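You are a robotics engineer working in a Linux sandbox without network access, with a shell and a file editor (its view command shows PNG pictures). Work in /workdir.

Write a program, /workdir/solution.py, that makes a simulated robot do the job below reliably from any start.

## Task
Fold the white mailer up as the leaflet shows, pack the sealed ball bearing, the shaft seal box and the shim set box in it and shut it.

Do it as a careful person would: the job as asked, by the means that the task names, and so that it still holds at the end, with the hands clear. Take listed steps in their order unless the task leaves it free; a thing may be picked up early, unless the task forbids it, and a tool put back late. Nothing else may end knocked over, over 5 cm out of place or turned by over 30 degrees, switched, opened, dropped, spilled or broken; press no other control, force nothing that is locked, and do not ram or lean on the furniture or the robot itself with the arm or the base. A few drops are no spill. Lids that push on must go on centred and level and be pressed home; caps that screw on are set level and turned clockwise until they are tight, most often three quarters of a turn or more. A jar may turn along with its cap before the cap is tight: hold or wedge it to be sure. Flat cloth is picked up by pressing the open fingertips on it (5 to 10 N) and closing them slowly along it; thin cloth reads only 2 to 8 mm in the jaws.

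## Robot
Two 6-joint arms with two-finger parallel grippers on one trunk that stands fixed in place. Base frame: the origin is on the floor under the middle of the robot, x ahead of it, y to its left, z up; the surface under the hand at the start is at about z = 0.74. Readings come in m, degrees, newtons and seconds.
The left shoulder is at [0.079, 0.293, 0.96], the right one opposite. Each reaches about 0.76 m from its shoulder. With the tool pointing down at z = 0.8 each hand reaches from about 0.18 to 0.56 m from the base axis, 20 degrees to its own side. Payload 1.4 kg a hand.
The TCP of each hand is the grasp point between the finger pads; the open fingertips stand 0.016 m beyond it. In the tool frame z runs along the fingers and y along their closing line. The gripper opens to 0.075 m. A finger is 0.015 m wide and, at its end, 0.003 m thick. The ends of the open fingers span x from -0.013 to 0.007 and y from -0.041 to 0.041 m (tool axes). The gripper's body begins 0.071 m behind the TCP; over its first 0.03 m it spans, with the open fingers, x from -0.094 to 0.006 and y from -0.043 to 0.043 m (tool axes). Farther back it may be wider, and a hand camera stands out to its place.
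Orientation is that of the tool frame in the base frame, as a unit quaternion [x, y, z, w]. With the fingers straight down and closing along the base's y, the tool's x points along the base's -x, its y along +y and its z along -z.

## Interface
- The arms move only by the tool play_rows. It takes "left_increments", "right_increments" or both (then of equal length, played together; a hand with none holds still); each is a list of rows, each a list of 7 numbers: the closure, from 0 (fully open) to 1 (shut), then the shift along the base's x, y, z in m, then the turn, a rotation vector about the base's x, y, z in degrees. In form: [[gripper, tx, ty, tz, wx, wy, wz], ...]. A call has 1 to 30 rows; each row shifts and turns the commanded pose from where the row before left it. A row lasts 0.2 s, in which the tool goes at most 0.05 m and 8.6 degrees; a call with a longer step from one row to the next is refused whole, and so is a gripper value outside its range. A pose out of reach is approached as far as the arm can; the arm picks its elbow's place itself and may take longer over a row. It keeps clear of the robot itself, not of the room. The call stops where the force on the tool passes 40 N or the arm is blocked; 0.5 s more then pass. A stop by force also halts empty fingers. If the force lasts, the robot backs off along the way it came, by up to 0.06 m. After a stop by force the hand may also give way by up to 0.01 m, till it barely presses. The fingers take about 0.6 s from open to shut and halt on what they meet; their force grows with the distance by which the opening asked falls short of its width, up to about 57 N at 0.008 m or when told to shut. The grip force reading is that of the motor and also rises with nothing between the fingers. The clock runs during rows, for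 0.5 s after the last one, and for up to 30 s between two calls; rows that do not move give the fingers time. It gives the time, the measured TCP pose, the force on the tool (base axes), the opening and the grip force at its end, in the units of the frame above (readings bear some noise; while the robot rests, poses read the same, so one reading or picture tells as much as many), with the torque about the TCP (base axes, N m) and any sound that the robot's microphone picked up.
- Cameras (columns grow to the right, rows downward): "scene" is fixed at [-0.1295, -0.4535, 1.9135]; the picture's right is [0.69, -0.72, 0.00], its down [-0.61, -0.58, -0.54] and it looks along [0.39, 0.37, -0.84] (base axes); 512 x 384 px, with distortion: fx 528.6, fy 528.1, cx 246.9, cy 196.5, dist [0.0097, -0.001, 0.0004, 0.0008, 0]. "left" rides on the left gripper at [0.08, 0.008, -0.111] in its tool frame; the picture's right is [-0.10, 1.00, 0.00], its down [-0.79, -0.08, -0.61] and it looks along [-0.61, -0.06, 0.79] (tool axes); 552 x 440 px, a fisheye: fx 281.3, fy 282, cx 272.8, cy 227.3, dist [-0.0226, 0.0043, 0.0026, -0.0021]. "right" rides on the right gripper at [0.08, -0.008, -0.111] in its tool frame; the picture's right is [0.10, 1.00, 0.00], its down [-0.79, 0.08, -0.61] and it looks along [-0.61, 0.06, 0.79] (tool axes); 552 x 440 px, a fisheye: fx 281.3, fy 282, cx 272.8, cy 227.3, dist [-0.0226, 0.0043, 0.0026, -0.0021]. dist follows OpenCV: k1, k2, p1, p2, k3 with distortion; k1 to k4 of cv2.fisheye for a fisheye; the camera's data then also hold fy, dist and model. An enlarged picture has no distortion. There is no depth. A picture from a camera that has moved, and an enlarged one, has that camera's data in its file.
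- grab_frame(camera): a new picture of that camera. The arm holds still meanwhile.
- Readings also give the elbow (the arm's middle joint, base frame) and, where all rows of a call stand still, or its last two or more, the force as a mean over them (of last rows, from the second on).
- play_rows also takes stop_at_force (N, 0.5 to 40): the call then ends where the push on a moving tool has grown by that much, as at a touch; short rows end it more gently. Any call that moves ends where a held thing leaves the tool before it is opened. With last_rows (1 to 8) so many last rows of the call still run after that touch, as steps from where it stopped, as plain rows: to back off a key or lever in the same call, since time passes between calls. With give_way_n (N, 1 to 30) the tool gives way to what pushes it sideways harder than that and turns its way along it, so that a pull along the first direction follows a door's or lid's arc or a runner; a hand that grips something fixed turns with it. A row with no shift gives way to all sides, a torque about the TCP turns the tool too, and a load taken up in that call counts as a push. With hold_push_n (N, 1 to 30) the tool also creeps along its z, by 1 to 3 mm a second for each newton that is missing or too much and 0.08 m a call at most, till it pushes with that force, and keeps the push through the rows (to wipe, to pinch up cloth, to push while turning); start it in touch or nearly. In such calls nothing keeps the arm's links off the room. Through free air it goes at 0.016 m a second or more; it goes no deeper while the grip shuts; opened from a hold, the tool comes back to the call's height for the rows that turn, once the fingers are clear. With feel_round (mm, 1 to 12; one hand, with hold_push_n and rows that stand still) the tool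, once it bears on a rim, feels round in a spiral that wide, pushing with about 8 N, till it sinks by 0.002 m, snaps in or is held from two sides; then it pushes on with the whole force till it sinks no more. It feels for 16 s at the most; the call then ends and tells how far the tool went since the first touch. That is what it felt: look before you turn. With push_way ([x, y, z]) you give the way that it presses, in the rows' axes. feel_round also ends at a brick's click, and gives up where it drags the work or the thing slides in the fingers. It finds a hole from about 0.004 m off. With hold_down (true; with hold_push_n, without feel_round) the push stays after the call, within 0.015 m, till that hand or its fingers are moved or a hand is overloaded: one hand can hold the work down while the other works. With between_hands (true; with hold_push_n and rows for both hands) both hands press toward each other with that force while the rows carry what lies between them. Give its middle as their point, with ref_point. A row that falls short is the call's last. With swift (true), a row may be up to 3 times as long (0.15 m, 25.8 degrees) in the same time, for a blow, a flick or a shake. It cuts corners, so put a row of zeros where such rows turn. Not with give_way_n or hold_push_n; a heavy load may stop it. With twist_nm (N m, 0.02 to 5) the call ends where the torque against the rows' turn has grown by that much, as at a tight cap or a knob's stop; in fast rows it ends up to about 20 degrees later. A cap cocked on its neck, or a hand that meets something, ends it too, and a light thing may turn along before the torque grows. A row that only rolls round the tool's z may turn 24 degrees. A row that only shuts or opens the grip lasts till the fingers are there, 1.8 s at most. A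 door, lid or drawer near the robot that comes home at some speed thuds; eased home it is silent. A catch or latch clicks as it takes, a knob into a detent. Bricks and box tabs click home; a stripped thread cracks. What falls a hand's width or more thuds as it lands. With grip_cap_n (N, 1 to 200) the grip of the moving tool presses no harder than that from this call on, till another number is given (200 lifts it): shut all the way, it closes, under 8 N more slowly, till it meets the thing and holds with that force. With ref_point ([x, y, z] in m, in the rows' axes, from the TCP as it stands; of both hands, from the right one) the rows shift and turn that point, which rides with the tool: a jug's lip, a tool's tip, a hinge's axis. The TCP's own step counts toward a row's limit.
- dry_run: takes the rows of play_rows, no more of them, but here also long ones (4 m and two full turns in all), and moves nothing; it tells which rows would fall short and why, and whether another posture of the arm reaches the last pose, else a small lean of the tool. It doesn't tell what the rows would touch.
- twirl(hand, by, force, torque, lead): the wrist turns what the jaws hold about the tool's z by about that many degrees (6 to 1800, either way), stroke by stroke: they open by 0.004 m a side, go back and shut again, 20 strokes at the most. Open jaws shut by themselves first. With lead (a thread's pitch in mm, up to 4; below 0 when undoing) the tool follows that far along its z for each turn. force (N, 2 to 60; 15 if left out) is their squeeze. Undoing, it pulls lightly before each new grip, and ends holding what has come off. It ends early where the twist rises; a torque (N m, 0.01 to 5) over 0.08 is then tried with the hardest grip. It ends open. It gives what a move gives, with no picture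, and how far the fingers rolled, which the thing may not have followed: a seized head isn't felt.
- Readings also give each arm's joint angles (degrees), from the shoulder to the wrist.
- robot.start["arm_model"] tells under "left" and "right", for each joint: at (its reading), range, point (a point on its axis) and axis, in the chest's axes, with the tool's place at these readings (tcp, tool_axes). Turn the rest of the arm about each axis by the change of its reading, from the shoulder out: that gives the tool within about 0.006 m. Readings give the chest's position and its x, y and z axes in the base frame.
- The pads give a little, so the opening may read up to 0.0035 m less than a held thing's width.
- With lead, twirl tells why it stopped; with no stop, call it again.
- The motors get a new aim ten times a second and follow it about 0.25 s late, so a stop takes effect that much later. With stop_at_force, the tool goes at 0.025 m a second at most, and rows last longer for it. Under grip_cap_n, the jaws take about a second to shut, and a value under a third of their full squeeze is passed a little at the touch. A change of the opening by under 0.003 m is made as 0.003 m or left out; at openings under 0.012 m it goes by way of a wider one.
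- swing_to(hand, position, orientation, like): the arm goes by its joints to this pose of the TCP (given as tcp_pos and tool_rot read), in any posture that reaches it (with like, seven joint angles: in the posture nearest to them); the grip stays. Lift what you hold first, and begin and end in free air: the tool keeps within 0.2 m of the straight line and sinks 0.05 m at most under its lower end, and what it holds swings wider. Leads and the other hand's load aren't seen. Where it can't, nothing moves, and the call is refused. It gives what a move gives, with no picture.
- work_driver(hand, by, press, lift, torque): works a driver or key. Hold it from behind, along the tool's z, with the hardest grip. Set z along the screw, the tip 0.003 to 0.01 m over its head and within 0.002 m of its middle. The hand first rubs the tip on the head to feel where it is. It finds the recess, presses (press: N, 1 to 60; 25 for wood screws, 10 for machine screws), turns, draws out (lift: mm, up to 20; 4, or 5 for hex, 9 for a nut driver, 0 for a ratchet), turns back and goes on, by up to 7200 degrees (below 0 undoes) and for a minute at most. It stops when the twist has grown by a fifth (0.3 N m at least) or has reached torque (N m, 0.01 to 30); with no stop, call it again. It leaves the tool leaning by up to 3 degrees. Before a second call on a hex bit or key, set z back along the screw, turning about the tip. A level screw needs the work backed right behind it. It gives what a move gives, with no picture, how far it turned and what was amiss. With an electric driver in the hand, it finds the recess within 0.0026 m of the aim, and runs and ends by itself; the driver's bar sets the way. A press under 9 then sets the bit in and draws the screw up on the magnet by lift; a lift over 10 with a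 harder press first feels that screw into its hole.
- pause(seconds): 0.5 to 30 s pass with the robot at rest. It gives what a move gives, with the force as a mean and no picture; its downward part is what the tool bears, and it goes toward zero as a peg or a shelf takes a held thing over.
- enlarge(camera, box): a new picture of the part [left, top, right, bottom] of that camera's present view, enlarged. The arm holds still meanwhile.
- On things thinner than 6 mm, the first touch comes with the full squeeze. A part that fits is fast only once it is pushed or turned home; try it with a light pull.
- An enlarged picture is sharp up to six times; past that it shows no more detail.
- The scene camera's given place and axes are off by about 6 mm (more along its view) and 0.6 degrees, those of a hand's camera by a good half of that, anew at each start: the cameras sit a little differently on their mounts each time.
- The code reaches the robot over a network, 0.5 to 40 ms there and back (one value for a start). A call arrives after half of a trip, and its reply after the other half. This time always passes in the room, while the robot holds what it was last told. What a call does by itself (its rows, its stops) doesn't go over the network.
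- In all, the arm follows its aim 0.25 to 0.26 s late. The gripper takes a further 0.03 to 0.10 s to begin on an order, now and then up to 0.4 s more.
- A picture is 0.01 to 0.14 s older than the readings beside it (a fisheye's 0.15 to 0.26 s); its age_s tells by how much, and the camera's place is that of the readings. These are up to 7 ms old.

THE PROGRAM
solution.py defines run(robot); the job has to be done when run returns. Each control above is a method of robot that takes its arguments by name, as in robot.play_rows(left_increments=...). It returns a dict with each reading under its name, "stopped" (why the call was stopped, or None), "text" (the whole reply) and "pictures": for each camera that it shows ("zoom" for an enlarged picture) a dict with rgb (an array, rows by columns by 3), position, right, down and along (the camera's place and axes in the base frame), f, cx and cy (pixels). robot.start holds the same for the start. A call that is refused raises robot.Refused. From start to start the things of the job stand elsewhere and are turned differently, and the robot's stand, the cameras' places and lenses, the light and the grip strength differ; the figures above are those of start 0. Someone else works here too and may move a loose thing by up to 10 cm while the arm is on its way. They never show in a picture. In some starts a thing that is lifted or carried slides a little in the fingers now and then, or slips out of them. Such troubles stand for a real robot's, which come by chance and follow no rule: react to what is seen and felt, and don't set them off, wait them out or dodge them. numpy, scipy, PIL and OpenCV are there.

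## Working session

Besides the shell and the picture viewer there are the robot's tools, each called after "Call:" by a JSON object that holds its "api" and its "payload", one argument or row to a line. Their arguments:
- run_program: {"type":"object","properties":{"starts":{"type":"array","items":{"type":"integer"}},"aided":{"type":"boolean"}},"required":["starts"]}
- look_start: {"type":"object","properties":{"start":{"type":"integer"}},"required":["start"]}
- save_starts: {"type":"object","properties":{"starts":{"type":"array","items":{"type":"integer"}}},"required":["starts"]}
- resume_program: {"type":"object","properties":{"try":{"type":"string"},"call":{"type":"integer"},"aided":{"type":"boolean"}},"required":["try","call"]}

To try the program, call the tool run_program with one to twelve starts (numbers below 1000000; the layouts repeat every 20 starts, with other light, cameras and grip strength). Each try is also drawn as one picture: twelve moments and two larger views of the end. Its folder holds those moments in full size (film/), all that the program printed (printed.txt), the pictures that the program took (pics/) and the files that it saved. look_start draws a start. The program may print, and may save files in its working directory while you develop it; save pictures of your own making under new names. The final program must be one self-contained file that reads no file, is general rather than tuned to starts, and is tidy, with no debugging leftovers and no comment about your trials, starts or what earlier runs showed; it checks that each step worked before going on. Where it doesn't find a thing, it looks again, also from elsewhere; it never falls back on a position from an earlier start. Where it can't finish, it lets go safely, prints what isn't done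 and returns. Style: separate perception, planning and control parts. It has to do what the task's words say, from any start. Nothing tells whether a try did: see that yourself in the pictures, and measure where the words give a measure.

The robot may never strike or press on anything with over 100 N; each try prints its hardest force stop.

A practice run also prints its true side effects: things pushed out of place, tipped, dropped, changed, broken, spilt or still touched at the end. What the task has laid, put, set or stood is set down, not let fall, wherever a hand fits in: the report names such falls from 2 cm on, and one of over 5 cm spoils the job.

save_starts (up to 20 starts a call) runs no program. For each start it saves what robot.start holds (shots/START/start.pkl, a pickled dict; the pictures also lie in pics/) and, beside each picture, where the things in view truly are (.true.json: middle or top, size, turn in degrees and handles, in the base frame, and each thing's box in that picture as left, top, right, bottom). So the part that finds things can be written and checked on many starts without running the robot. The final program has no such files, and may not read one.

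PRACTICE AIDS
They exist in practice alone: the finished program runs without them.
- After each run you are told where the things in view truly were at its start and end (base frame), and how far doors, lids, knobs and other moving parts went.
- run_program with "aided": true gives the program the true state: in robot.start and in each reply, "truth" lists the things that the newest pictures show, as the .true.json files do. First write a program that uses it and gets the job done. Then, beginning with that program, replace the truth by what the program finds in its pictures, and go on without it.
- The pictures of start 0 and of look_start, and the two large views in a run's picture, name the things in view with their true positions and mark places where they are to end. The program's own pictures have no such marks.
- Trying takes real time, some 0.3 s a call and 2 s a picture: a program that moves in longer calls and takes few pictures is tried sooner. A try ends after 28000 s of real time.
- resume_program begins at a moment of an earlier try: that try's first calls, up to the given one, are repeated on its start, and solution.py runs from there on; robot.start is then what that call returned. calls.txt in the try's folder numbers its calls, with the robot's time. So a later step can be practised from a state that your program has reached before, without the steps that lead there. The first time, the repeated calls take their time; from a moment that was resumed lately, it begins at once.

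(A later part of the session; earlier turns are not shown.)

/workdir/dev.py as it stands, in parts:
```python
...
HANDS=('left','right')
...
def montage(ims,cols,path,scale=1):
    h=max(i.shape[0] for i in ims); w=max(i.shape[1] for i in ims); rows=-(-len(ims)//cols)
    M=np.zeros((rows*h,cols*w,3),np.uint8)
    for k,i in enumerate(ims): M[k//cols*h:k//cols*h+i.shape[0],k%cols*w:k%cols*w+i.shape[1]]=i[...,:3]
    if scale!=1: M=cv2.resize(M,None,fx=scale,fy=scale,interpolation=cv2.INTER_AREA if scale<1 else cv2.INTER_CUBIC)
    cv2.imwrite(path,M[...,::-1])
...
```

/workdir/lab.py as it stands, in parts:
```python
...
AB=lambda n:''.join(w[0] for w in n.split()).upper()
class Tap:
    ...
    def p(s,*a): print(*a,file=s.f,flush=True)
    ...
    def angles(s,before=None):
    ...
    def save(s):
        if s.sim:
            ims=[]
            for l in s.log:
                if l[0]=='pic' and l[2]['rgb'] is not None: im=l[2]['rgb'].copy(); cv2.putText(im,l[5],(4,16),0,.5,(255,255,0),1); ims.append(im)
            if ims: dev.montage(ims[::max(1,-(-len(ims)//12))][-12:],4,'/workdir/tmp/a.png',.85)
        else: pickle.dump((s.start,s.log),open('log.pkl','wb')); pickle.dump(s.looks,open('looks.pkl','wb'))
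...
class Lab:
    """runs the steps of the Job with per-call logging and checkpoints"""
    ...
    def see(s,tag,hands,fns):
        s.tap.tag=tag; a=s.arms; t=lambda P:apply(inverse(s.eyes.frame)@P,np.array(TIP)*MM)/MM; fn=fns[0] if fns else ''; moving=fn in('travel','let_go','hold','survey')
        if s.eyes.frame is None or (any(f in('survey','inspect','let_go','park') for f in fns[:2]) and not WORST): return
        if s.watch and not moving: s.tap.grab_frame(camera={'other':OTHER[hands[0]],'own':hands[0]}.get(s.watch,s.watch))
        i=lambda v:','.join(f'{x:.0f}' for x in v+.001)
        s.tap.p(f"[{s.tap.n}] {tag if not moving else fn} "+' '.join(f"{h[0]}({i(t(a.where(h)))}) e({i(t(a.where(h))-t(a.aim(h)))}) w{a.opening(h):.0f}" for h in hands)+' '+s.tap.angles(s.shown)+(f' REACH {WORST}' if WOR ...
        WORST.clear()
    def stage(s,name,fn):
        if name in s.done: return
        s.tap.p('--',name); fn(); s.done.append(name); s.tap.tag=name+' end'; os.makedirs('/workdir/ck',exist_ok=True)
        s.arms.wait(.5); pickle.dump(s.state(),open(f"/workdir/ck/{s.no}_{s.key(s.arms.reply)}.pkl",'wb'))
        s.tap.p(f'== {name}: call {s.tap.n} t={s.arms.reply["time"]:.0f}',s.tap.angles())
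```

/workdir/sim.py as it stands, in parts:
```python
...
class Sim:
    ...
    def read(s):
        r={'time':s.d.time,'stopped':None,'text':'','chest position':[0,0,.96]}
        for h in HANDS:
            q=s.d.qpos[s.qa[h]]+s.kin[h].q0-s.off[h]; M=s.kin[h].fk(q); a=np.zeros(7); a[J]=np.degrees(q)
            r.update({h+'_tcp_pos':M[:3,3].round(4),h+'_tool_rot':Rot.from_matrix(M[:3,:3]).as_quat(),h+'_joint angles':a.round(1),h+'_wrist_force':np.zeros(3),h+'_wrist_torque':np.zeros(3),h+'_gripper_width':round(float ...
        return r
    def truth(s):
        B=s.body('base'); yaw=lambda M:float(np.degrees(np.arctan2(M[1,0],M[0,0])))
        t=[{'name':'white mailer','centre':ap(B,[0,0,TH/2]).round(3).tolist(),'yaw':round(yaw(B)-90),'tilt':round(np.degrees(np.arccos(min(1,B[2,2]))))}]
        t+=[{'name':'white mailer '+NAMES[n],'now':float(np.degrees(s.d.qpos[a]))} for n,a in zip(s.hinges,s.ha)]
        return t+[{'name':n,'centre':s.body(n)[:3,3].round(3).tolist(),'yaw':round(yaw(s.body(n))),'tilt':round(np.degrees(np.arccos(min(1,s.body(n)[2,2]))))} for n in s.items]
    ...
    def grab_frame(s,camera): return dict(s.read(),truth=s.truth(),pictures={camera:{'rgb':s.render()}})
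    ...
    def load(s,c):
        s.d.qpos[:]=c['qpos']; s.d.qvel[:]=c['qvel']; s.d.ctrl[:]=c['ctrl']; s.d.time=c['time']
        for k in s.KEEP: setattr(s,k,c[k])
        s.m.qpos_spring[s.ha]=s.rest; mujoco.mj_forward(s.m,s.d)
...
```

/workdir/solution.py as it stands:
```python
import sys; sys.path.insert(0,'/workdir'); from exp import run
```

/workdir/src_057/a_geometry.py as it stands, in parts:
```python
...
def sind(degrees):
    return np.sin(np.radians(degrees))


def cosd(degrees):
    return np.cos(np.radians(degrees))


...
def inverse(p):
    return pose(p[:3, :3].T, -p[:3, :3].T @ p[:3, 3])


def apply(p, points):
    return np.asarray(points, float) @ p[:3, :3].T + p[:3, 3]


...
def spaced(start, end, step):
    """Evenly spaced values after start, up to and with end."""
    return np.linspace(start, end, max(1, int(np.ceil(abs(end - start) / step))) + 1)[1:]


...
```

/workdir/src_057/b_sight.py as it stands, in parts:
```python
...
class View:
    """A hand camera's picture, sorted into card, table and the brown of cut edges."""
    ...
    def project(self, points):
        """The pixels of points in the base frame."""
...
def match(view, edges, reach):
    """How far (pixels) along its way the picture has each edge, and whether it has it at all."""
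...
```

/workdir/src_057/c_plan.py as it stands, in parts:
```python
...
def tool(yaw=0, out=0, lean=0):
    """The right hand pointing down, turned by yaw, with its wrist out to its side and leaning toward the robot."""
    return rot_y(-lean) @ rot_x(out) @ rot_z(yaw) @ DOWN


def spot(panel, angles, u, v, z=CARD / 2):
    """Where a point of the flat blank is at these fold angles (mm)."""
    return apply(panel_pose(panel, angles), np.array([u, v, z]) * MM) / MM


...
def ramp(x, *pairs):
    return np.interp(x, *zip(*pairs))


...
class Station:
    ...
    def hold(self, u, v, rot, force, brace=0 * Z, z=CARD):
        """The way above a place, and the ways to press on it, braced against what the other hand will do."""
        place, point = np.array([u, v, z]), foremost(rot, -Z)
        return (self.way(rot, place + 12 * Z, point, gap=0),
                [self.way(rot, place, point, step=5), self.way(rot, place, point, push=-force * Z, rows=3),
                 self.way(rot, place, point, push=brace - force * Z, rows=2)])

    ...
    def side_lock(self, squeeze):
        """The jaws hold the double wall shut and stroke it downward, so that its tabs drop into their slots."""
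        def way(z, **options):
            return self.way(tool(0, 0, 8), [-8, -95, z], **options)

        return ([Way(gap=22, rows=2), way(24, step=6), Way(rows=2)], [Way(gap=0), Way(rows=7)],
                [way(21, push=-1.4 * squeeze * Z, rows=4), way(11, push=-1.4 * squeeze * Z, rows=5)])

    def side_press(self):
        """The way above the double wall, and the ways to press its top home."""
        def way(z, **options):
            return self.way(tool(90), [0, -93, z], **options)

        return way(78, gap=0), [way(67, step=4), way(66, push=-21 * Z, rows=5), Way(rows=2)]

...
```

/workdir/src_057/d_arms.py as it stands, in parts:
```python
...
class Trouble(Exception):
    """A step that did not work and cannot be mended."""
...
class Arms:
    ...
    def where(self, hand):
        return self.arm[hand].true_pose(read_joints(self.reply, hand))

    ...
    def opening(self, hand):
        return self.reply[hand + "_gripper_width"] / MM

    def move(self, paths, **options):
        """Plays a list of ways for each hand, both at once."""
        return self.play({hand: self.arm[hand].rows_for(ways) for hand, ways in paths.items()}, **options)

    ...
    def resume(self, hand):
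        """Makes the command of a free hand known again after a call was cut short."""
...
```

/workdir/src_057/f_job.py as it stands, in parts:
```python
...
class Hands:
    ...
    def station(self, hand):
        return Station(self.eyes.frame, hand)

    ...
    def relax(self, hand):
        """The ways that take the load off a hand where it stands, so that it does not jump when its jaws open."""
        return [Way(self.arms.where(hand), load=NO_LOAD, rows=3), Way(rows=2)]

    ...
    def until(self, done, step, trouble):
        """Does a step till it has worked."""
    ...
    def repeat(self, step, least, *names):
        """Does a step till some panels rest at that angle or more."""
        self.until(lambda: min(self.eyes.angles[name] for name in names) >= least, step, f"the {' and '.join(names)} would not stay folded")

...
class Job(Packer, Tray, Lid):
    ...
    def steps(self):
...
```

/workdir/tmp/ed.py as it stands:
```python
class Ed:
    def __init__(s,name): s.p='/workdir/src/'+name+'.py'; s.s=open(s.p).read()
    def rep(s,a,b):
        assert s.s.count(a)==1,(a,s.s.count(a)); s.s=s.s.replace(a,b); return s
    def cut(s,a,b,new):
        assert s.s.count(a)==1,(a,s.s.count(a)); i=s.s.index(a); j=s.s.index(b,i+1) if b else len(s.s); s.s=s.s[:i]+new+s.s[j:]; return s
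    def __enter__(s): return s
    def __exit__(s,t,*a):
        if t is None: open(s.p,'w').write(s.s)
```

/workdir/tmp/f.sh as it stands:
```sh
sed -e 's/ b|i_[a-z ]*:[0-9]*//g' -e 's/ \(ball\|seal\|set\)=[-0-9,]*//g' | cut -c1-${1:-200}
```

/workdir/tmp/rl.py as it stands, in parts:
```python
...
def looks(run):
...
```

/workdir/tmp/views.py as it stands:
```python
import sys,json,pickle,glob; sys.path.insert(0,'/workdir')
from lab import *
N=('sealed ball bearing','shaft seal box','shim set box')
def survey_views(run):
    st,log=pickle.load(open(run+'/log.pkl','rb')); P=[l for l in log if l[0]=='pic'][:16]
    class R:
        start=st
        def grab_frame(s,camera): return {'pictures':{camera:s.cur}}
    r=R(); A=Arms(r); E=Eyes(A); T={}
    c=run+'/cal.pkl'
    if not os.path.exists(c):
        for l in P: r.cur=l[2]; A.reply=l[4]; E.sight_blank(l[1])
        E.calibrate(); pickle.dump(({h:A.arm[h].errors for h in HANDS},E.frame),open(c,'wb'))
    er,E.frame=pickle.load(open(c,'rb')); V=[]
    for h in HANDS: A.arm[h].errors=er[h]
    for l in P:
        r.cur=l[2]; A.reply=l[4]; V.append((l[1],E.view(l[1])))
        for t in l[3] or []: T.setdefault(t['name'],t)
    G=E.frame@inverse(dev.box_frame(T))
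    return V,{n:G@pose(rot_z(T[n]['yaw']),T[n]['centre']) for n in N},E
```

View /workdir/tmp/a.png

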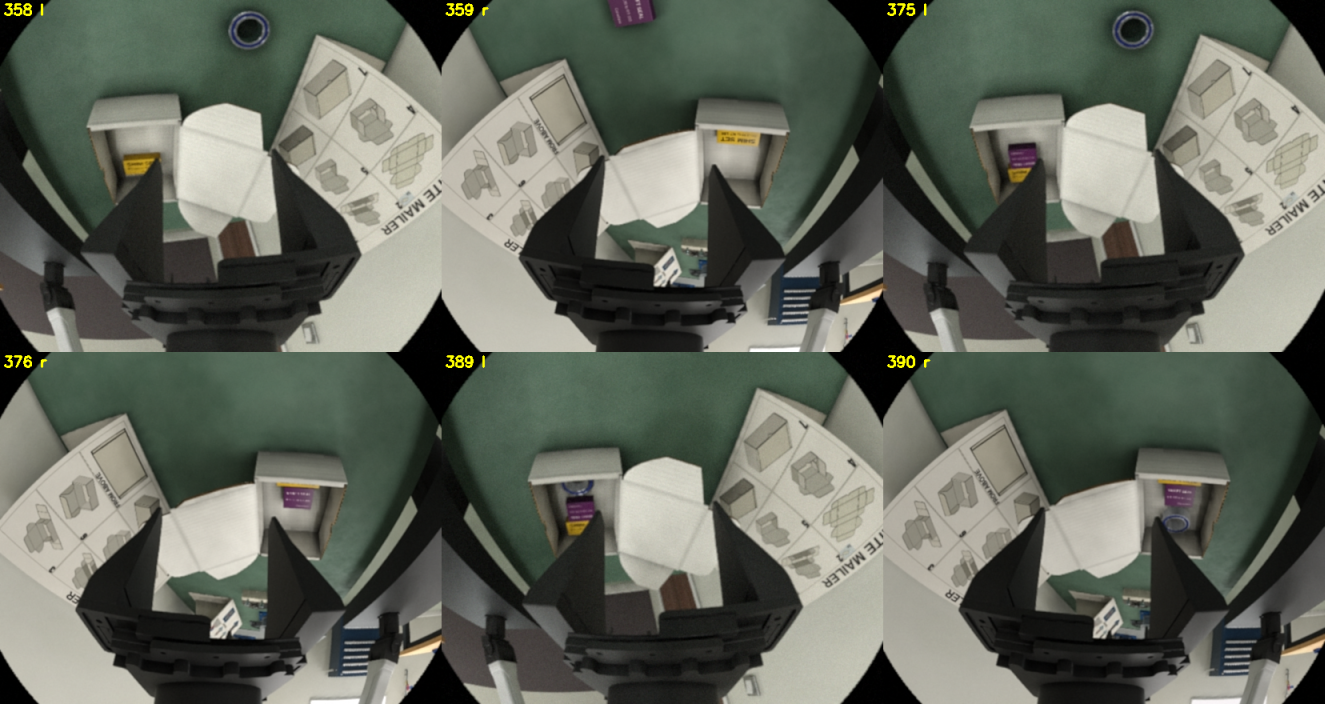

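```bash
cd /workdir && awk '/== fold the left ears/,/TROUBLE/' runs/057_start34/log.txt | sed -e 's/REACH.*//' -e 's/ True m[0-9]* q[.0-9]*//' | sh tmp/f.sh 150 | head -75
```

```text
== fold the left ears: call 196 t=359 BW=71 FW=85 LBE=83 LFE=84 L=-63 RBE=83 RFE=83 RLW=44 box=374,-3,1,y0,t0
-- fold the left wall
[197] travel r(-1,-38,16) e(-1,1,-1) w0 l(1,206,13) e(-4,-0,-1) w56 
[200] hold r(0,-35,7) e(0,4,2) w0 box=374,-3,0,y0,t0
[201] pry:241 l(1,200,6) e(-4,-2,-1) w56 
[202] pry:242 x1.0+0 l(1,192,43) e(-4,-4,3) w56 LIW=11 LOW=6 LWT=12
[203] pry:242 x0.9-1 l(2,175,70) e(-4,-6,-0) w56 LIW=15 LOW=13 LWT=24
[204] pry:242 x0.8-1 l(2,148,90) e(-3,-10,-3) w56 LOW=20 LWT=42
[205] pry:242 x0.7-2 l(2,140,96) e(-4,-8,-2) w56 LOW=25
[206] pry:243 l(-0,193,65) e(-5,-4,-0) w56 LIW=1 LOW=6 LWT=18
  LOOK[210] at 366,-3,y-0 off -8,0,y-0.5 LOW=8/6 LWT=17/18 LIW=1/1 1.7s
[211] travel r(2,-38,17) e(2,2,-1) w0 l(-12,250,24) e(-4,-0,-0) w0 box=374,-3,1,y0,t0
[215] hold r(0,-36,7) e(0,3,1) w0 box=374,-3,0,y0,t0
[216] roll_side:333 l(-13,218,10) e(-5,-1,1) w0 
[217] roll_side:334 x1.0+0 l(-10,202,40) e(-2,-1,2) w0 LIW=3 LOW=15 LWT=23
[218] roll_side:334 x0.9-1 l(-10,181,66) e(-1,-0,0) w0 LIW=6 LOW=25 LWT=31
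[219] roll_side:334 x1.0-1 l(-10,160,84) e(-2,-0,0) w15 LOW=43
[220] roll_side:334 x1.0-0 l(-13,133,90) e(-6,-0,-1) w38 LOW=64
[221] roll_side:334 x1.0-0 l(-12,97,86) e(-7,-5,2) w63 LBE=88 LFE=89 LOW=85 LWT=33
[222] roll_side:334 x0.9-2 l(-12,84,70) e(-8,-2,-0) w74 LBE=96 LIW=11 LOW=90 LWT=42
[223] roll_side:334 x0.9-2 l(-12,77,55) e(-8,-1,-1) w74 LBE=99 LIW=20 LWT=54
[225] travel r(38,-102,89) e(2,-1,-1) w27 LIW=22
[229] turn_down:355 r(27,-97,44) e(-1,2,0) w2 LBE=90 LWT=58 box=374,-3,0,y-1,t0
[230] turn_down:357 x1.0+0 l(-11,75,38) e(-5,2,-6) w64 LWT=84
[231] turn_down:357 x0.8-2 l(-10,72,35) e(-4,-1,-1) w56 LFE=92 LIW=25 LWT=91 box=375,-4,1,y-1,t0
[232] turn_down:357 x0.8-2 l(-9,75,28) e(-2,-1,1) w44 LIW=42 LWT=93 box=375,-5,1,y-1,t0
[233] turn_down:357 x0.9-1 l(-8,80,18) e(-0,-2,-1) w36 LIW=57 box=375,-6,1,y-1,t0
  NOTE 234 ['stopped in row 8 (left hand): the held thing left the tool; the commanded pose is now the measured one'] []
[235] turn_down:357 l(-9,93,12) e(-1,-2,-0) w13 LFE=90 LIW=109 LWT=70 box=375,-7,1,y-1,t0
[235] turn_down:357 l(-9,93,12) e(-1,-2,-0) w13 
[236] stroke:369 l(-5,92,26) e(3,-3,2) w22 box=375,-6,1,y-1,t0
[237] stroke:370 l(-5,94,27) e(3,-1,3) w8 LIW=112 LWT=68
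[238] stroke:371 l(-5,93,25) e(3,-2,14) w8 
[239] stroke:369 l(-4,95,27) e(4,-0,3) w22 LIW=98 box=376,-5,1,y-1,t0
[240] stroke:370 l(-6,96,27) e(2,1,3) w9 LIW=111 LWT=70 box=375,-6,1,y-1,t0
[241] stroke:371 l(-5,95,26) e(3,0,15) w9 
[242] stroke:369 l(-7,92,28) e(1,-3,4) w22 LIW=93 box=377,-5,0,y-2,t0
[243] stroke:370 l(-9,93,27) e(-1,-2,2) w13 LIW=104 box=376,-6,1,y-1,t0
[244] turn_down:362 r(8,-96,87) e(2,1,3) w24 LIW=106 box=376,-7,1,y-1,t0
[245] drop_card:68 l(-16,94,107) e(4,-0,1) w75 LBE=82 LFE=84 LIW=63 LOW=52 LWT=50 box=374,-9,0,y-1,t0
  LOOK[250] at 366,-7,y-0 off -8,2,y0.8 L=-60/-63 LOW=52/52 LWT=53/50 LIW=60/63 2.0s
[251] travel r(-3,-39,18) e(-3,0,0) w0 l(-12,249,23) e(-4,-1,-1) w0 BW=78
[255] hold r(-1,-36,7) e(-1,4,1) w0 
[256] roll_side:333 l(-12,220,8) e(-4,1,-1) w0 
[257] roll_side:334 x1.0+0 l(-7,199,41) e(1,-5,3) w0 
[258] roll_side:334 x0.9-2 l(-7,178,68) e(1,-4,3) w0 box=374,-8,0,y-1,t0
[259] roll_side:334 x0.8-4 l(-8,161,82) e(-1,-2,-0) w15 
[260] roll_side:334 x0.9-3 l(-9,135,91) e(-3,0,-0) w39 
[261] roll_side:334 x0.9-1 l(-12,105,83) e(-7,2,-2) w63 LBE=84 LIW=60 LWT=52
[262] roll_side:334 x0.9+0 l(-10,91,84) e(-6,7,16) w73 LBE=102 LIW=2 LOW=58 LWT=104
[263] roll_side:334 x1.2+8 l(-11,76,90) e(-6,-1,26) w73 BW=81 LBE=130 LFE=125 LIW=-4 LOW=75
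[264] roll_side:334 x1.3+11 l(-10,59,91) e(-6,-15,48) w72 BW=86 FW=87 LBE=157 LFE=149 LOW=91 LWT=96
[265] roll_side:334 x2.2+12 l(-11,58,90) e(-6,-16,48) w72 box=374,-9,0,y-1,t0
[266] roll_side:334 x2.2+12 l(-11,58,90) e(-7,-16,47) w72 
[267] roll_side:334 x2.2+12 l(-11,58,90) e(-7,-16,47) w72 
[269] drop_card:68 l(-11,119,141) e(4,-2,2) w74 BW=78 FW=85 LBE=92 LFE=87 LIW=18 LOW=52 LWT=57 box=375,-20,0,y-1,t0
  LOOK[272] at 366,-19,y-0 off -9,1,y0.5 LBE=84/92 LOW=50/52 LWT=46/57 LIW=34/18 2.2s
[273] travel r(-1,-39,18) e(-1,0,0) w0 l(-12,250,22) e(-4,-0,-2) w0 
[277] hold r(-2,-37,6) e(-2,3,1) w0 
[278] roll_side:333 l(-13,220,6) e(-5,1,-3) w0 
[279] roll_side:334 x1.0+0 l(-6,202,38) e(2,-1,-0) w0 box=375,-19,0,y-1,t0
[280] roll_side:334 x1.0-0 l(-8,177,68) e(1,-3,2) w0 
[281] roll_side:334 x0.9-2 l(-9,158,83) e(-2,-3,-1) w14 
[282] roll_side:334 x0.9-2 l(-9,132,90) e(-3,-2,-1) w38 
[283] roll_side:334 x0.9-2 l(-8,103,87) e(-3,-1,2) w62 LIW=24 LOW=54 LWT=64
[284] roll_side:334 x0.9-1 l(-7,91,84) e(-3,6,15) w74 LBE=109 LFE=92 LIW=1 LOW=57 LWT=107
[285] roll_side:334 x1.2+7 l(-7,85,86) e(-3,7,21) w73 BW=80 LBE=120 LFE=120 LIW=-8 LOW=63 LWT=114
[286] roll_side:334 x1.4+12 l(-6,74,89) e(-2,0,27) w73 BW=82 LBE=143 LFE=148 LIW=-15 LOW=75
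[287] roll_side:334 x1.4+12 l(-7,58,90) e(-2,-16,47) w72 BW=86 FW=87 LBE=163 LFE=164 LIW=-22 LOW=91 LWT=108
[288] roll_side:334 x2.2+12 l(-7,56,91) e(-2,-18,48) w72 LOW=93
[289] roll_side:334 x2.2+12 l(-7,56,91) e(-2,-18,48) w72 box=375,-20,0,y-1,t0
[290] roll_side:334 x2.2+12 l(-7,56,91) e(-2,-18,48) w72 
[292] drop_card:68 l(-8,116,143) e(4,-1,2) w74 BW=78 FW=83 LBE=98 LFE=97 LIW=5 LOW=53 LWT=63 box=377,-30,0,y0,t0
  LOOK[295] at 370,-29,y-0 off -7,1,y-0.5 LFE=86/97 LBE=84/98 LOW=51/53 LWT=45/63 LIW=29/5 1.6s
[296] travel r(-1,-38,19) e(-1,2,1) w0 l(-12,250,22) e(-4,0,-2) w0 
```

```bash
cd /workdir && cat > tmp/st.py <<'EOF'
import re,glob,sys
for d in sorted(sum((glob.glob(f'/workdir/runs/{r}_start*') for r in sys.argv[1:]),[])):
    try: L=open(d+'/log.txt').read().split('\n')
    except Exception: continue
    st={}; out=[]; prev=None; side=None
    for l in L:
        for k,v in re.findall(r'\b([LR](?:IW|WT|OW)|BW|FW)=(-?\d+)(?![/\d])',l): st[k]=int(v)
        m=re.match(r'\[\d+\] (\w+):(\d+).*? ([lr])\((-?\d+),(-?\d+),(-?\d+)\) e\(.*?\) w(\d+)',l)
        if 'click' in l and 'NOTE' in l and out: out[-1]+=' CLICK'*l.split('[(')[0].count('click') if 0 else ' *'
        if l.startswith('-- fold the') and 'wall' in l and ('left' in l or 'right' in l): out.append(d.split('start')[1]+l[12]+':'); n=0
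        if m and m[1]=='stroke':
            S=m[3].upper(); n+=1
            if n%3==1: out[-1]+=f" | {st[S+'WT']},{st[S+'IW']}"
            if n%3==2: out[-1]+=f" w{m[7]} v{abs(int(m[5]))} z{m[6]}"
            if n%3==0: out[-1]+=f">{m[6]} w{m[7]} {st[S+'WT']},{st[S+'IW']}"
    print('\n'.join(out))
EOF
python3 tmp/st.py 055 057 | cut -c1-220
```

```text
13l: | 76,102 w22 v95 z23>24 w9 78,102 | 78,102 w22 v95 z25>25 w9 78,102 | 78,102 w22 v96 z25>25 w9 78,102 * | 80,100
13r: | 78,102 w22 v95 z24>24 w9 80,102 | 80,100 * w22 v93 z26>26 w9 80,100 | 82,100
14l: | 77,103 w9 v93 z25>23 w9 77,103 | 77,103 w9 v95 z26>24 w9 77,103 | 77,101 w9 v94 z26 *>9 w10 81,99
14r:
3l: *
3r: *
7l: | 75,104 w10 v95 z22 *>15 w10 81,100
7r: | 76,104 w9 v95 z21>18 w9 76,104 | 76,104 w9 v95 z23>19 w9 76,104 | 76,104 w9 v93 z24 *>19 w9 80,100
24l: | 70,107 w10 v94 z25>13 w10 72,108 | 72,106 w9 v96 z24 *>16 w10 81,100
24r: | 78,102 w9 v95 z24>22 w9 78,102 | 78,100 w9 v94 z25 *>22 w9 80,100
26l: *
26r: | 69,110 w9 v94 z26>22 w9 75,106 | 75,103 w9 v95 z25 *>9 w9 81,100
28l: | 69,98 w9 v96 z24>18 w9 69,111 | 66,100 w9 v96 z25>21 w9 69,111 | 66,100 w9 v96 z26>23 w9 69,111 | 65,100 w9 v96 z28>13 w10 69,111 *
28r: * | 81,99 w9 v95 z21>7 w10 81,99

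30l: *
30r: | 70,108 w9 v96 z25 *>4 w10 81,100
31l: | 76,103 w10 v95 z23>10 w10 79,103 | 79,100 w9 v95 z23>19 w9 79,100 | 79,100 * w9 v95 z26>21 w10 79,100
31r: | 74,106 w9 v93 z27>24 w9 74,106 | 74,106 w9 v93 z27>26 w9 76,104 | 76,104 w9 v92 z29 *>27 w9 80,100
32l: | 76,103 w10 v94 z24 *>7 w10 81,99
32r: *
34l: | 70,109 w8 v94 z27>25 w8 68,112 | 68,98 w9 v96 z27>26 w9 70,111 | 70,93 w13 v93 z27
35l: | 76,104 w10 v95 z23 *>8 w10 81,100
35r: *
37l: | 70,110 w9 v94 z25 *>8 w10 80,100
37r: *
39l: *
39r: *
40l: *
40r: *
```

```bash
cd /workdir && grep -E "^== fold the (left ears|right wall)" runs/057_start{24,28,34}/log.txt | cut -c1-100; for s in 24 26 28 30 31 32 35 37 39 40; do echo -n "$s "; awk '/== fold the left ears/,/== fold the right wall/' runs/057_start$s/log.txt | grep -v LOOK | grep -oE "(^== fold the left|turn_down:35[57]|stroke:369|\b[BF]W=[0-9]+)" | tr '\n' ' ' | sed -e 's/turn_down:355/STEADY/g; s/turn_down:357/./g; s/stroke:369/S/g; s/== fold the left/|/g'; echo; done
```

```text
runs/057_start24/log.txt:== fold the left ears: call 226 t=416 BW=72 FW=86 LBE=83 LFE=84 L=-63 RBE=8
runs/057_start24/log.txt:== fold the right wall: call 344 t=647 BW=89 FW=89 LBE=90 LFE=90 LIW=91 LOW
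runs/057_start28/log.txt:== fold the left ears: call 230 t=421 BW=73 FW=86 LBE=83 LFE=84 L=-62 RBE=8
runs/057_start28/log.txt:== fold the right wall: call 354 t=673 BW=89 FW=89 LBE=90 LFE=90 LIW=92 LOW
runs/057_start34/log.txt:== fold the left ears: call 196 t=359 BW=71 FW=85 LBE=83 LFE=84 L=-63 RBE=8
24 | BW=72 FW=86 FW=85 STEADY . . . . . . S S FW=88 BW=91 | BW=91 FW=88 BW=89 . . . . . . S S BW=89 FW=89 
26 | BW=68 FW=85 STEADY . . . . . FW=88 BW=90 | BW=90 FW=88 . . . . . S S BW=89 FW=89 
28 | BW=73 FW=86 STEADY . . . . . S S S S BW=91 BW=87 FW=88 | BW=88 FW=88 . . . . . S BW=89 BW=89 FW=89 
30 | BW=70 FW=86 STEADY . . . . . FW=88 BW=91 | BW=91 FW=88 BW=89 . . . . . . S BW=89 FW=89 
31 | BW=73 FW=86 STEADY . . . . . . . S S S FW=88 BW=91 | BW=91 FW=88 . . . . . . S S S BW=89 BW=89 FW=89 
32 | BW=71 FW=85 STEADY . . . . . . S FW=88 BW=90 | BW=90 FW=88 . . . . . . BW=89 FW=89 
35 | BW=70 FW=87 FW=86 STEADY . . . . . . S FW=88 BW=90 | BW=90 FW=88 . . . . . BW=89 FW=89 
37 | BW=70 FW=86 STEADY . . . . . . S FW=88 BW=91 | BW=91 FW=88 BW=89 . . . . . BW=89 FW=89 
39 | BW=70 FW=86 FW=85 STEADY . . . . . . FW=87 BW=90 | BW=90 FW=88 . . . . . FW=89 . BW=89 FW=89 
40 | BW=70 FW=85 FW=84 STEADY . . . . . FW=86 FW=88 BW=90 | BW=90 FW=88 . . . . . BW=90 FW=89 
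```

```bash
cd /workdir && cp exp.py exp_plain.py && cat > exp.py <<'EOF'
from lab import *
import traceback
UPTO='fold the left wall'; WATCH={}
def run(robot):
    L=Lab(robot); see=L.see
    def fine(tag,hands,fns):
        if fns and fns[0] in('turn_down','stroke'):
            L.tap.truth={k:v for k,v in L.tap.truth.items() if k=='white mailer'}
            for c in ('left','right','scene'): L.tap.grab_frame(camera=c)
            T=L.tap.truth; L.tap.p('    ',' '.join(f"{n}={x['now']:.1f}" for n,x in sorted((AB(n),x) for n,x in T.items() if 'now' in x) if n in('BW','FW','LOW','LWT','LIW','LBE','LFE','RBE')),'grip',L.arms.reply['left_grasp_force'],'w',L.arms.opening('left'),'roll %.1f'%np.degrees(np.arctan2(*(inverse(L.eyes.frame)@L.arms.where('left'))[1:3,2]*[1,-1])))
            L.shown={k:v for k,v in L.shown.items()}; L.tap.angles(L.shown)
        see(tag,hands,fns)
    L.see=fine
    td=L.job.turn_down
    def once(*a):
        ok=td(*a); L.tap.p('turn_down',ok); raise Trouble('stop')
    L.job.turn_down=once
    try:
        if L.tap.resumed:
            for h in HANDS: L.arms.arm[h].lost=True; L.arms.resume(h)
        for n,f in L.job.steps():
            L.watch=WATCH.get(n); L.stage(n,f)
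            if n==UPTO: return
    except (Trouble,robot.Refused) as e: L.tap.p('== TROUBLE',e); print('TROUBLE',e)
    except Exception: L.tap.p('== ERROR',traceback.format_exc()); print('ERROR')
    finally: L.tap.save()
EOF
```

```text
(no output)
```

Call:
{"api": "resume_program", "payload": {
  "try": "057_start34",
  "call": 196,
  "aided": true
}}

```text
start 34: the program ran to its end; ended at 453 s after 95 calls; force stops 0; side effects: kit mailer left side is still touched; kit mailer left inner is still touched; picture: runs/058_start34/film.png
truly, at the start (base frame, m): white mailer middle [0.28, -0.091, 0.741], turned -120.0 degrees; sealed ball bearing middle [0.501, 0.244, 0.75], turned -80.0 degrees; white mailer inside top [0.283, -0.093, 0.743], turned -120.0 degrees; shaft seal box middle [0.474, -0.355, 0.749], turned 36.0 degrees; shim set box middle [0.283, -0.357, 0.748], turned -31.0 degrees; white mailer left front ear middle [0.261, 0.061, 0.741], turned to -0.0 degrees (shut 90.0, open 0.0); white mailer left outer wall middle [0.345, 0.022, 0.741], turned to 0.0 degrees (shut 90.0, open 0.0); white mailer left wall top middle [0.362, 0.052, 0.741], turned to 0.0 degrees (shut 90.0, open 0.0); white mailer front wall middle [0.2, -0.045, 0.741], turned to 0.0 degrees (shut 90.0, open 0.0); white mailer left inner wall middle [0.379, 0.082, 0.741], turned to 0.0 degrees (shut 90.0, open 0.0); white mailer left back ear middle [0.42, -0.03, 0.741], turned to 0.0 degrees (shut 90.0, open 0.0); white mailer right back ear middle [0.299, -0.243, 0.741], turned to 0.0 degrees (shut 90.0, open 0.0); white mailer back wall middle [0.361, -0.137, 0.741], turned to -0.0 degrees (shut 90.0, open 0.0); white mailer right lid wing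 middle [0.386, -0.279, 0.741], turned to 0.0 degrees (shut 90.0, open 0.0); white mailer right wall top middle [0.198, -0.234, 0.741], turned to 0.0 degrees (shut 90.0, open 0.0); white mailer right outer wall middle [0.215, -0.204, 0.741], turned to 0.0 degrees (shut 90.0, open 0.0)
truly, at the end (base frame, m): white mailer middle [0.387, -0.005, 0.744], turned -92.0 degrees; sealed ball bearing middle [0.501, 0.244, 0.75], turned -80.0 degrees; white mailer inside top [0.391, -0.005, 0.745], turned -92.0 degrees; shaft seal box middle [0.474, -0.355, 0.749], turned 36.0 degrees; shim set box middle [0.283, -0.357, 0.748], turned -31.0 degrees; white mailer left front ear middle [0.354, 0.091, 0.778], turned to 89.6 degrees (shut 90.0, open 0.0); white mailer left inner wall middle [0.391, 0.086, 0.778], turned to 110.9 degrees (shut 90.0, open 0.0); white mailer left outer wall middle [0.391, 0.093, 0.776], turned to 90.0 degrees (shut 90.0, open 0.0); white mailer left wall top middle [0.392, 0.089, 0.808], turned to 69.1 degrees (shut 90.0, open 0.0); white mailer right front ear middle [0.348, -0.103, 0.777], turned to 82.9 degrees (shut 90.0, open 0.0); white mailer right back ear middle [0.419, -0.106, 0.772], turned to 80.0 degrees (shut 90.0, open 0.0); white mailer right outer wall middle [0.384, -0.135, 0.743], turned to 0.5 degrees (shut 90.0, open 0.0); white mailer front wall middle [0.324, -0.004, 0.777], turned to 84.8 degrees (shut 90.0, open 0.0); white mailer right wall top middle [0.383, -0.17, 0.743], turned to -0.0 degrees (shut 90.0, open 0.0); white mailer right lid wing middle [0.494, -0.113, 0.846], turned to 43.7 degrees (shut 90.0, open 0.0); white mailer back wall middle [0.449, -0.007, 0.774], turned to 90.7 degrees (shut 90.0, open 0.0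)
truly, parts that move: white mailer left front ear turns from 90 (shut) to 0 (open) degrees: -0 at the start, -27.9 to 152.5 on the way, 89.6 at the end; white mailer left outer wall turns from 90 (shut) to 0 (open) degrees: 0 at the start, -4.9 to 90.6 on the way, 90 at the end; white mailer left wall top turns from 90 (shut) to 0 (open) degrees: 0 at the start, -0.2 to 90.8 on the way, 69.1 at the end; white mailer front wall turns from 90 (shut) to 0 (open) degrees: 0 at the start, 0 to 147.1 on the way, 84.8 at the end; white mailer left inner wall turns from 90 (shut) to 0 (open) degrees: 0 at the start, 0 to 110.9 on the way, 110.9 at the end; white mailer left back ear turns from 90 (shut) to 0 (open) degrees: 0 at the start, -32 to 150.4 on the way, 89.5 at the end; white mailer right back ear turns from 90 (shut) to 0 (open) degrees: 0 at the start, -32.9 to 152 on the way, 80 at the end; white mailer back wall turns from 90 (shut) to 0 (open) degrees: -0 at the start, -0 to 148.1 on the way, 90.7 at the end
TROUBLE stop
```

```bash
cd /workdir; awk '/turn_down|stroke|^     /' runs/058*/log.txt | cut -c1-140
```

```text
     FW=84.3 LBE=89.9 LFE=89.9 LIW=26.4 LOW=90.3 LWT=55.1 RBE=81.0 grip 0.8 w 73.8 roll -41.7
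[231] turn_down:355 r(23,-99,42) e(-5,-1,-2) w2 
     FW=84.3 LBE=89.5 LFE=89.5 LIW=32.5 LOW=89.3 LWT=70.9 RBE=81.2 grip 0.5 w 63.9 roll -34.7
[235] turn_down:357 x1.0+0 l(-8,74,42) e(-3,1,-1) w64 
     FW=84.3 LBE=89.5 LFE=89.3 LIW=42.3 LOW=88.4 LWT=77.6 RBE=81.6 grip 0.4 w 55.199999999999996 roll -21.4
[239] turn_down:357 x1.0-0 l(-7,72,35) e(-0,-2,0) w55 
     BW=91.2 FW=84.3 LBE=89.5 LFE=89.2 LIW=53.9 LOW=88.1 LWT=86.5 RBE=82.2 grip 0.2 w 45.0 roll -8.0
[243] turn_down:357 x1.0-0 l(-8,76,23) e(-1,-1,-2) w45 
     BW=91.2 FW=84.5 LFE=89.4 LIW=65.8 LOW=88.8 LWT=90.8 RBE=83.3 grip 0.4 w 36.0 roll 0.8
[247] turn_down:357 x1.0-0 l(-9,81,16) e(-1,-0,-2) w36 
     BW=91.2 FW=84.8 LFE=89.6 LIW=110.3 LOW=90.0 LWT=69.7 RBE=83.7 grip 18.8 w 9.0 roll -0.4
[252] turn_down:357 l(-9,91,12) e(-1,-4,-0) w9 
     BW=91.2 FW=84.8 LFE=89.6 LIW=110.3 LOW=90.0 LWT=69.7 RBE=83.7 grip 18.8 w 9.0 roll -0.4
[255] turn_down:357 l(-9,91,12) e(-1,-4,-0) w9 
     BW=91.3 FW=84.8 LFE=89.4 LIW=95.0 LOW=88.8 LWT=69.6 RBE=80.9 grip 1.4 w 22.9 roll -0.2
[259] stroke:369 l(-5,92,23) e(3,-3,-1) w23 
     BW=91.3 FW=84.8 LFE=89.6 LIW=110.9 LOW=90.0 LWT=69.1 RBE=82.2 grip 5.6 w 9.6 roll 0.6
[263] stroke:370 l(-7,95,24) e(1,-0,0) w10 
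     BW=91.4 FW=84.8 LFE=89.6 LIW=110.6 LOW=90.0 LWT=69.4 RBE=82.1 grip 8.4 w 9.9 roll 0.5
[267] stroke:371 l(-8,95,9) e(0,-0,-2) w10 
     BW=91.3 FW=84.8 LFE=89.4 LIW=97.4 LOW=89.0 LWT=68.6 RBE=80.9 grip 0.4 w 21.7 roll -0.5
[271] stroke:369 l(-8,94,23) e(0,-1,-1) w22 
     BW=91.3 FW=84.8 LFE=89.6 LIW=110.8 LOW=90.0 LWT=69.3 RBE=82.8 grip 12.3 w 9.0 roll -0.0
[275] stroke:370 l(-11,96,24) e(-3,1,-0) w9 
     BW=91.4 FW=84.8 LFE=89.6 LIW=110.2 LOW=90.0 LWT=69.8 RBE=82.0 grip 12.8 w 9.6 roll -0.3
[279] stroke:371 l(-11,95,12) e(-3,0,1) w10 
     FW=84.8 LFE=89.4 LIW=97.5 LOW=89.0 LWT=68.8 RBE=79.6 grip 0.8 w 21.7 roll 0.2
[283] stroke:369 l(-7,96,23) e(1,1,-1) w22 
     FW=84.8 LFE=89.5 LIW=106.3 LOW=89.7 LWT=69.6 RBE=80.0 grip 4.5 w 13.299999999999999 roll 0.8
[287] stroke:370 l(-7,98,24) e(1,3,0) w13 
     BW=90.7 FW=84.8 LFE=89.6 LIW=110.9 LOW=90.0 LWT=69.1 RBE=80.0 grip 10.1 w 9.0 roll 0.7
[291] turn_down:362 r(9,-94,85) e(3,4,2) w24 
turn_down False
```

```bash
cd /workdir; cat tmp/rl.py | head -30; cat > tmp/slot.py <<'EOF'
import sys; sys.path.insert(0,'/workdir')
from lab import *
st,log=pickle.load(open('/workdir/runs/057_start34/log.pkl','rb')); looks=pickle.load(open('/workdir/runs/057_start34/looks.pkl','rb'))
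ims=[]
for n,before,places,errors,white in looks[:3]:
    for i,h in enumerate(HANDS):
        pic=log[n-2+i][2]; v=View(pic,places[i],white[h]); f=fit([v],before[0],before[1],{}); 
        u,w=np.meshgrid(np.arange(-62,62,.2),SIGN[h]*np.arange(80,110,.2))
        P=apply(f.frame,np.stack([u,w,0*u+2.6],-1)*MM); im=cv2.remap(pic['rgb'],f.views[0].project(P).astype(np.float32),None,cv2.INTER_CUBIC)
        for k in (90.4,93,98.3): im[int((k-80)*5),::6]=(255,0,0)
        ims.append(im)
dev.montage(ims,2,'/workdir/tmp/a.png',1)
EOF
python3 tmp/slot.py
```

```text
"""replays the looks of runs"""
from views import *
def looks(run):
    st,log=pickle.load(open(run+'/log.pkl','rb')); n0=st.get('n0',0); A=Arms(type('R',(),dict(start=st)))
    for n,(frame,angles,a,k),places,errors,white in pickle.load(open(run+'/looks.pkl','rb')):
        V=[]; T={}
        for l in log[:n-n0]:
            if l[0]=='pic':
                for t in l[3] or []: T[t['name'].replace('white mailer ','').replace('tuck flap','tuck')]=t
        for l in log[n-n0-2:n-n0]:
            h=l[1]; arm=A.arm[h]; q=read_joints(l[4],h); mount=inverse(arm.chain.forward(q))@camera_pose(l[2])
            V.append(View(l[2],errors[h].true_pose(q,arm.chain.sag(q))@mount@errors[h].camera,white[h]))
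        yield n,V,frame,angles,(a[0] if a else {}),T
if __name__=='__main__':
  for r in sys.argv[1:]:
   for run in sorted(glob.glob(f'/workdir/runs/{r}*')):
    for n,V,frame,angles,expect,T in looks(run):
        t=time.process_time(); f=read_mailer(V,frame,angles,expect); t1=time.process_time()
        off=pose(place=[.06,-.07,0])@frame@pose(rot_z(14)); g=read_mailer(V,off,angles,expect); t2=time.process_time(); w=inverse(f.frame)@find_mailer(V,off,f.angles); t3=time.process_time()
        print(run[-11:],n,f'merit {merit(f):.2f} m{f.matched} wrong {merit(g):.2f} m{g.matched} wide {w[:2,3]/MM} {heading(w):.0f} {t1-t:.1f}s {t3-t2:.1f}s',' '.join(f"{AB(k)}={x:.0f}/{T.get(k,{}).get('now',0):.0f}" for k,x in f.angles.items() if k in expect or (k in T and abs(x-T[k].get('now',0))>5)))
```

View /workdir/tmp/a.png

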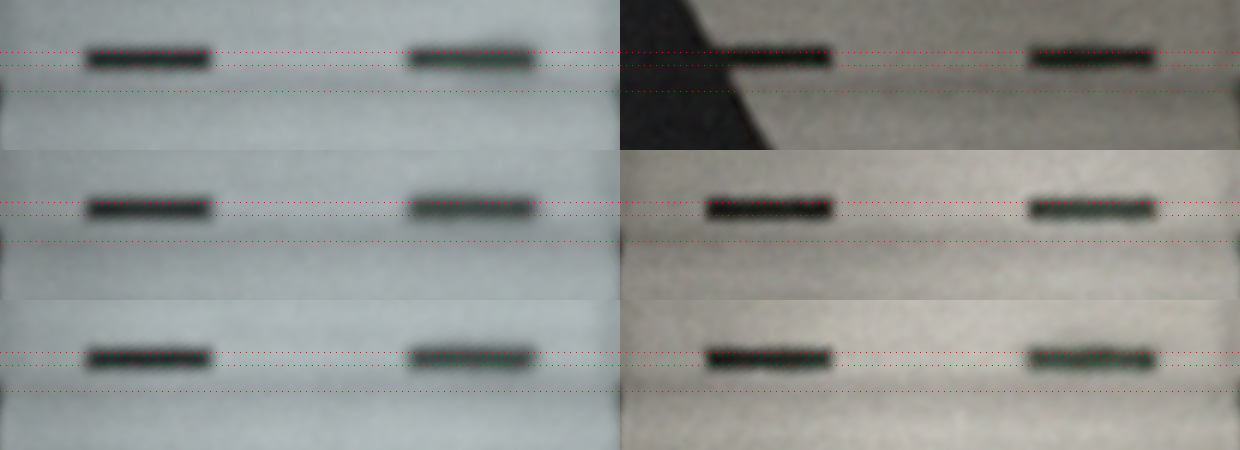

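```bash
cd /workdir && cat > tmp/e2.py <<'EOF'
import sys; sys.path.insert(0,'/workdir/tmp')
from ed import Ed
with Ed('c_plan') as e:
    e.cut("    def side_roll(self):","    def side_press(self):",'''    def side_lift(self):
        def edge(turn):
            return spot("right inner wall", rolled(0.35 * turn, turn), 0, -228.9, 0)

        return self.pry(tool(0, 10, 8), 56, edge, V, 180, 75, 5)

    def on_side(self, turn):
        """The inner fingertip on the inner wall, when the side's three creases have that turn in all."""
        angles = rolled(ramp(turn, (25, 6), (47, 14), (75, 33), (125, 82), (145, 90)), turn)
        depth = ramp(turn, (65, 40), (110, 43), (135, 44), (180, 44), (245, 55), (270, 52))
        tip = spot("right inner wall", angles, -8, -168 - depth, 0)
        if turn < 65:
            tip = spot("right inner wall", angles, -8, -228.9, 0) + 21 * (cosd(65) * V - sind(65) * Z)
        out = ramp(turn, (150, 45), (180, 40), (215, 15), (248, -5), (270, 0))
        span = (tip[1] + 99.6) / cosd(out) + 55 * sind(max(0, -out))
        gap = ramp(turn, (70, 0), (135, 74), (168, 74), (180, min(74, span)))
        across = np.array([0, sind(turn), cosd(turn)])
        push = ramp(turn, (25, 1), (115, 1.3), (135, 3)) * across if turn < 180 else -3 * Z
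        return self.way(tool(0, out, 8), tip, (1, gap / 2, 16), gap=gap, push=push)

    def side_roll(self, sprung):
        """The ways under the side, those that raise it, that turn its inner wall down, and that close it.

        A side that has sprung back is raised by the outer finger, as its inner wall is bent over already."""
        def low(v, z, gap=0, **options):
            return self.way(tool(0, 45, 8), [-8, v, z], (1, -gap / 2, 16), gap=gap, **options)

        if sprung:
            over, under = 195, [low(-172, 66, 74), low(-138, 32, 74, step=8)]
            rise = [*(low(v, 31, 74, push=4 * V) for v in spaced(-138, -100, 5)), self.on_side(over)._replace(rows=6)]
        else:
            over, under = 167, [low(-250, 24), low(-236, 9, step=8), low(-219, 9, step=8)]
            rise = [*map(self.on_side, spaced(20, over, 7))]
        return under, rise, [*map(self.on_side, spaced(over, 240, 7))], [*map(self.on_side, spaced(240, 270, 4))]

    def astride_side(self, z, **options):
        return self.way(tool(0, 0, 8), [-8, -95, z], **options)

    def side_stroke(self, squeeze):
        """The jaws let the double wall open and shut it again, and drag it down all the while: so its tabs find their slots."""
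        way = self.astride_side
        return ([way(10, push=-10 * Z, rows=3), Way(gap=25, rows=3), way(8, load=NO_LOAD, rows=2), way(36, step=8), Way(rows=2)],
                [way(35, gap=0), way(24, push=-squeeze * Z, rows=9), way(12, push=-2.2 * squeeze * Z, rows=6)])

''')
    e.rep('''def behind(rot, gap, inward):''','''def rolled(outer, turn):
    """The angles of the right side's creases when they have that turn in all."""
    top = ramp(turn - outer, (0, 0), (100, 80), (160, 90))
    return {"right outer wall": outer, "right wall top": top, "right inner wall": turn - outer - top}


def behind(rot, gap, inward):''')
with Ed('f_job') as e:
    e.rep('''        self.repeat(partial(self.roll_side, hand), 80, hand + " inner wall")
''','''        clicks = self.arms.clicks
        self.until(lambda: self.arms.clicks > clicks, partial(self.roll_side, hand), f"the {hand} wall would not lock")
''')
    e.rep("        pry = self.station(hand).side_roll()[0]\n","        pry = self.station(hand).side_lift()\n")
    e.cut('''        self.until(lambda: spot(names[-1]''','''        self.hold(other, 0, -45, SLANT, 20, 2.5 * V, under[0])''','''        sprung = self.eyes.angles[names[-1]] > 35
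        self.until(lambda: sprung or spot(names[-1], self.eyes.angles, 0, SIGN[hand] * 228.9)[2] > 20, partial(self.lift_side, hand),
                   f"the {hand} wall would not come off the table")
        under, rise, sink, home = self.station(hand).side_roll(sprung)
''')
    e.rep("self.arms.move({hand: self.relax(hand) + out})","self.arms.move({hand: [*self.relax(hand), Way(gap=28, rows=2), self.station(hand).astride_side(85)]})")
    e.rep("for squeeze in (7.5, 10, 6, 13):","for squeeze in (7.5, 7.5, 10, 6, 12):")
    e.cut('''        rise, shut, down = self.station(hand).side_lock(squeeze)''','''

class Lid''','''        up, down = self.station(hand).side_stroke(squeeze)
        self.arms.move({hand: up})
        return self.arms.move({hand: down}, grip_cap_n=squeeze) and 6 < self.arms.opening(hand) < 14
''')
EOF
python3 tmp/e2.py; python3 tmp/fuzz.py 0 0 0; python3 - <<'EOF'
s=open('/workdir/exp.py').read()
s=s.replace("""        if fns and fns[0] in('turn_down','stroke'):""","""        if fns and fns[0] in('stroke',):""")
s=s.replace("""    def once(*a):
        ok=td(*a); L.tap.p('turn_down',ok); raise Trouble('stop')
""","""    count=[0]
    def once(hand,sink,home):
        count[0]+=1
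        if count[0]==1:
            st=L.job.stroke; L.job.stroke=lambda *a:False
            ok=td(hand,sink,home[:-2]); del L.job.stroke
        else: ok=td(hand,sink,home)
        L.tap.p('turn_down',ok)
        if count[0]==3: raise Trouble('stop')
        return ok
""")
open('/workdir/exp.py','w').write(s)
EOF
```

```text
The mailer is packed and shut.
0 314 calls 782 s 6
```

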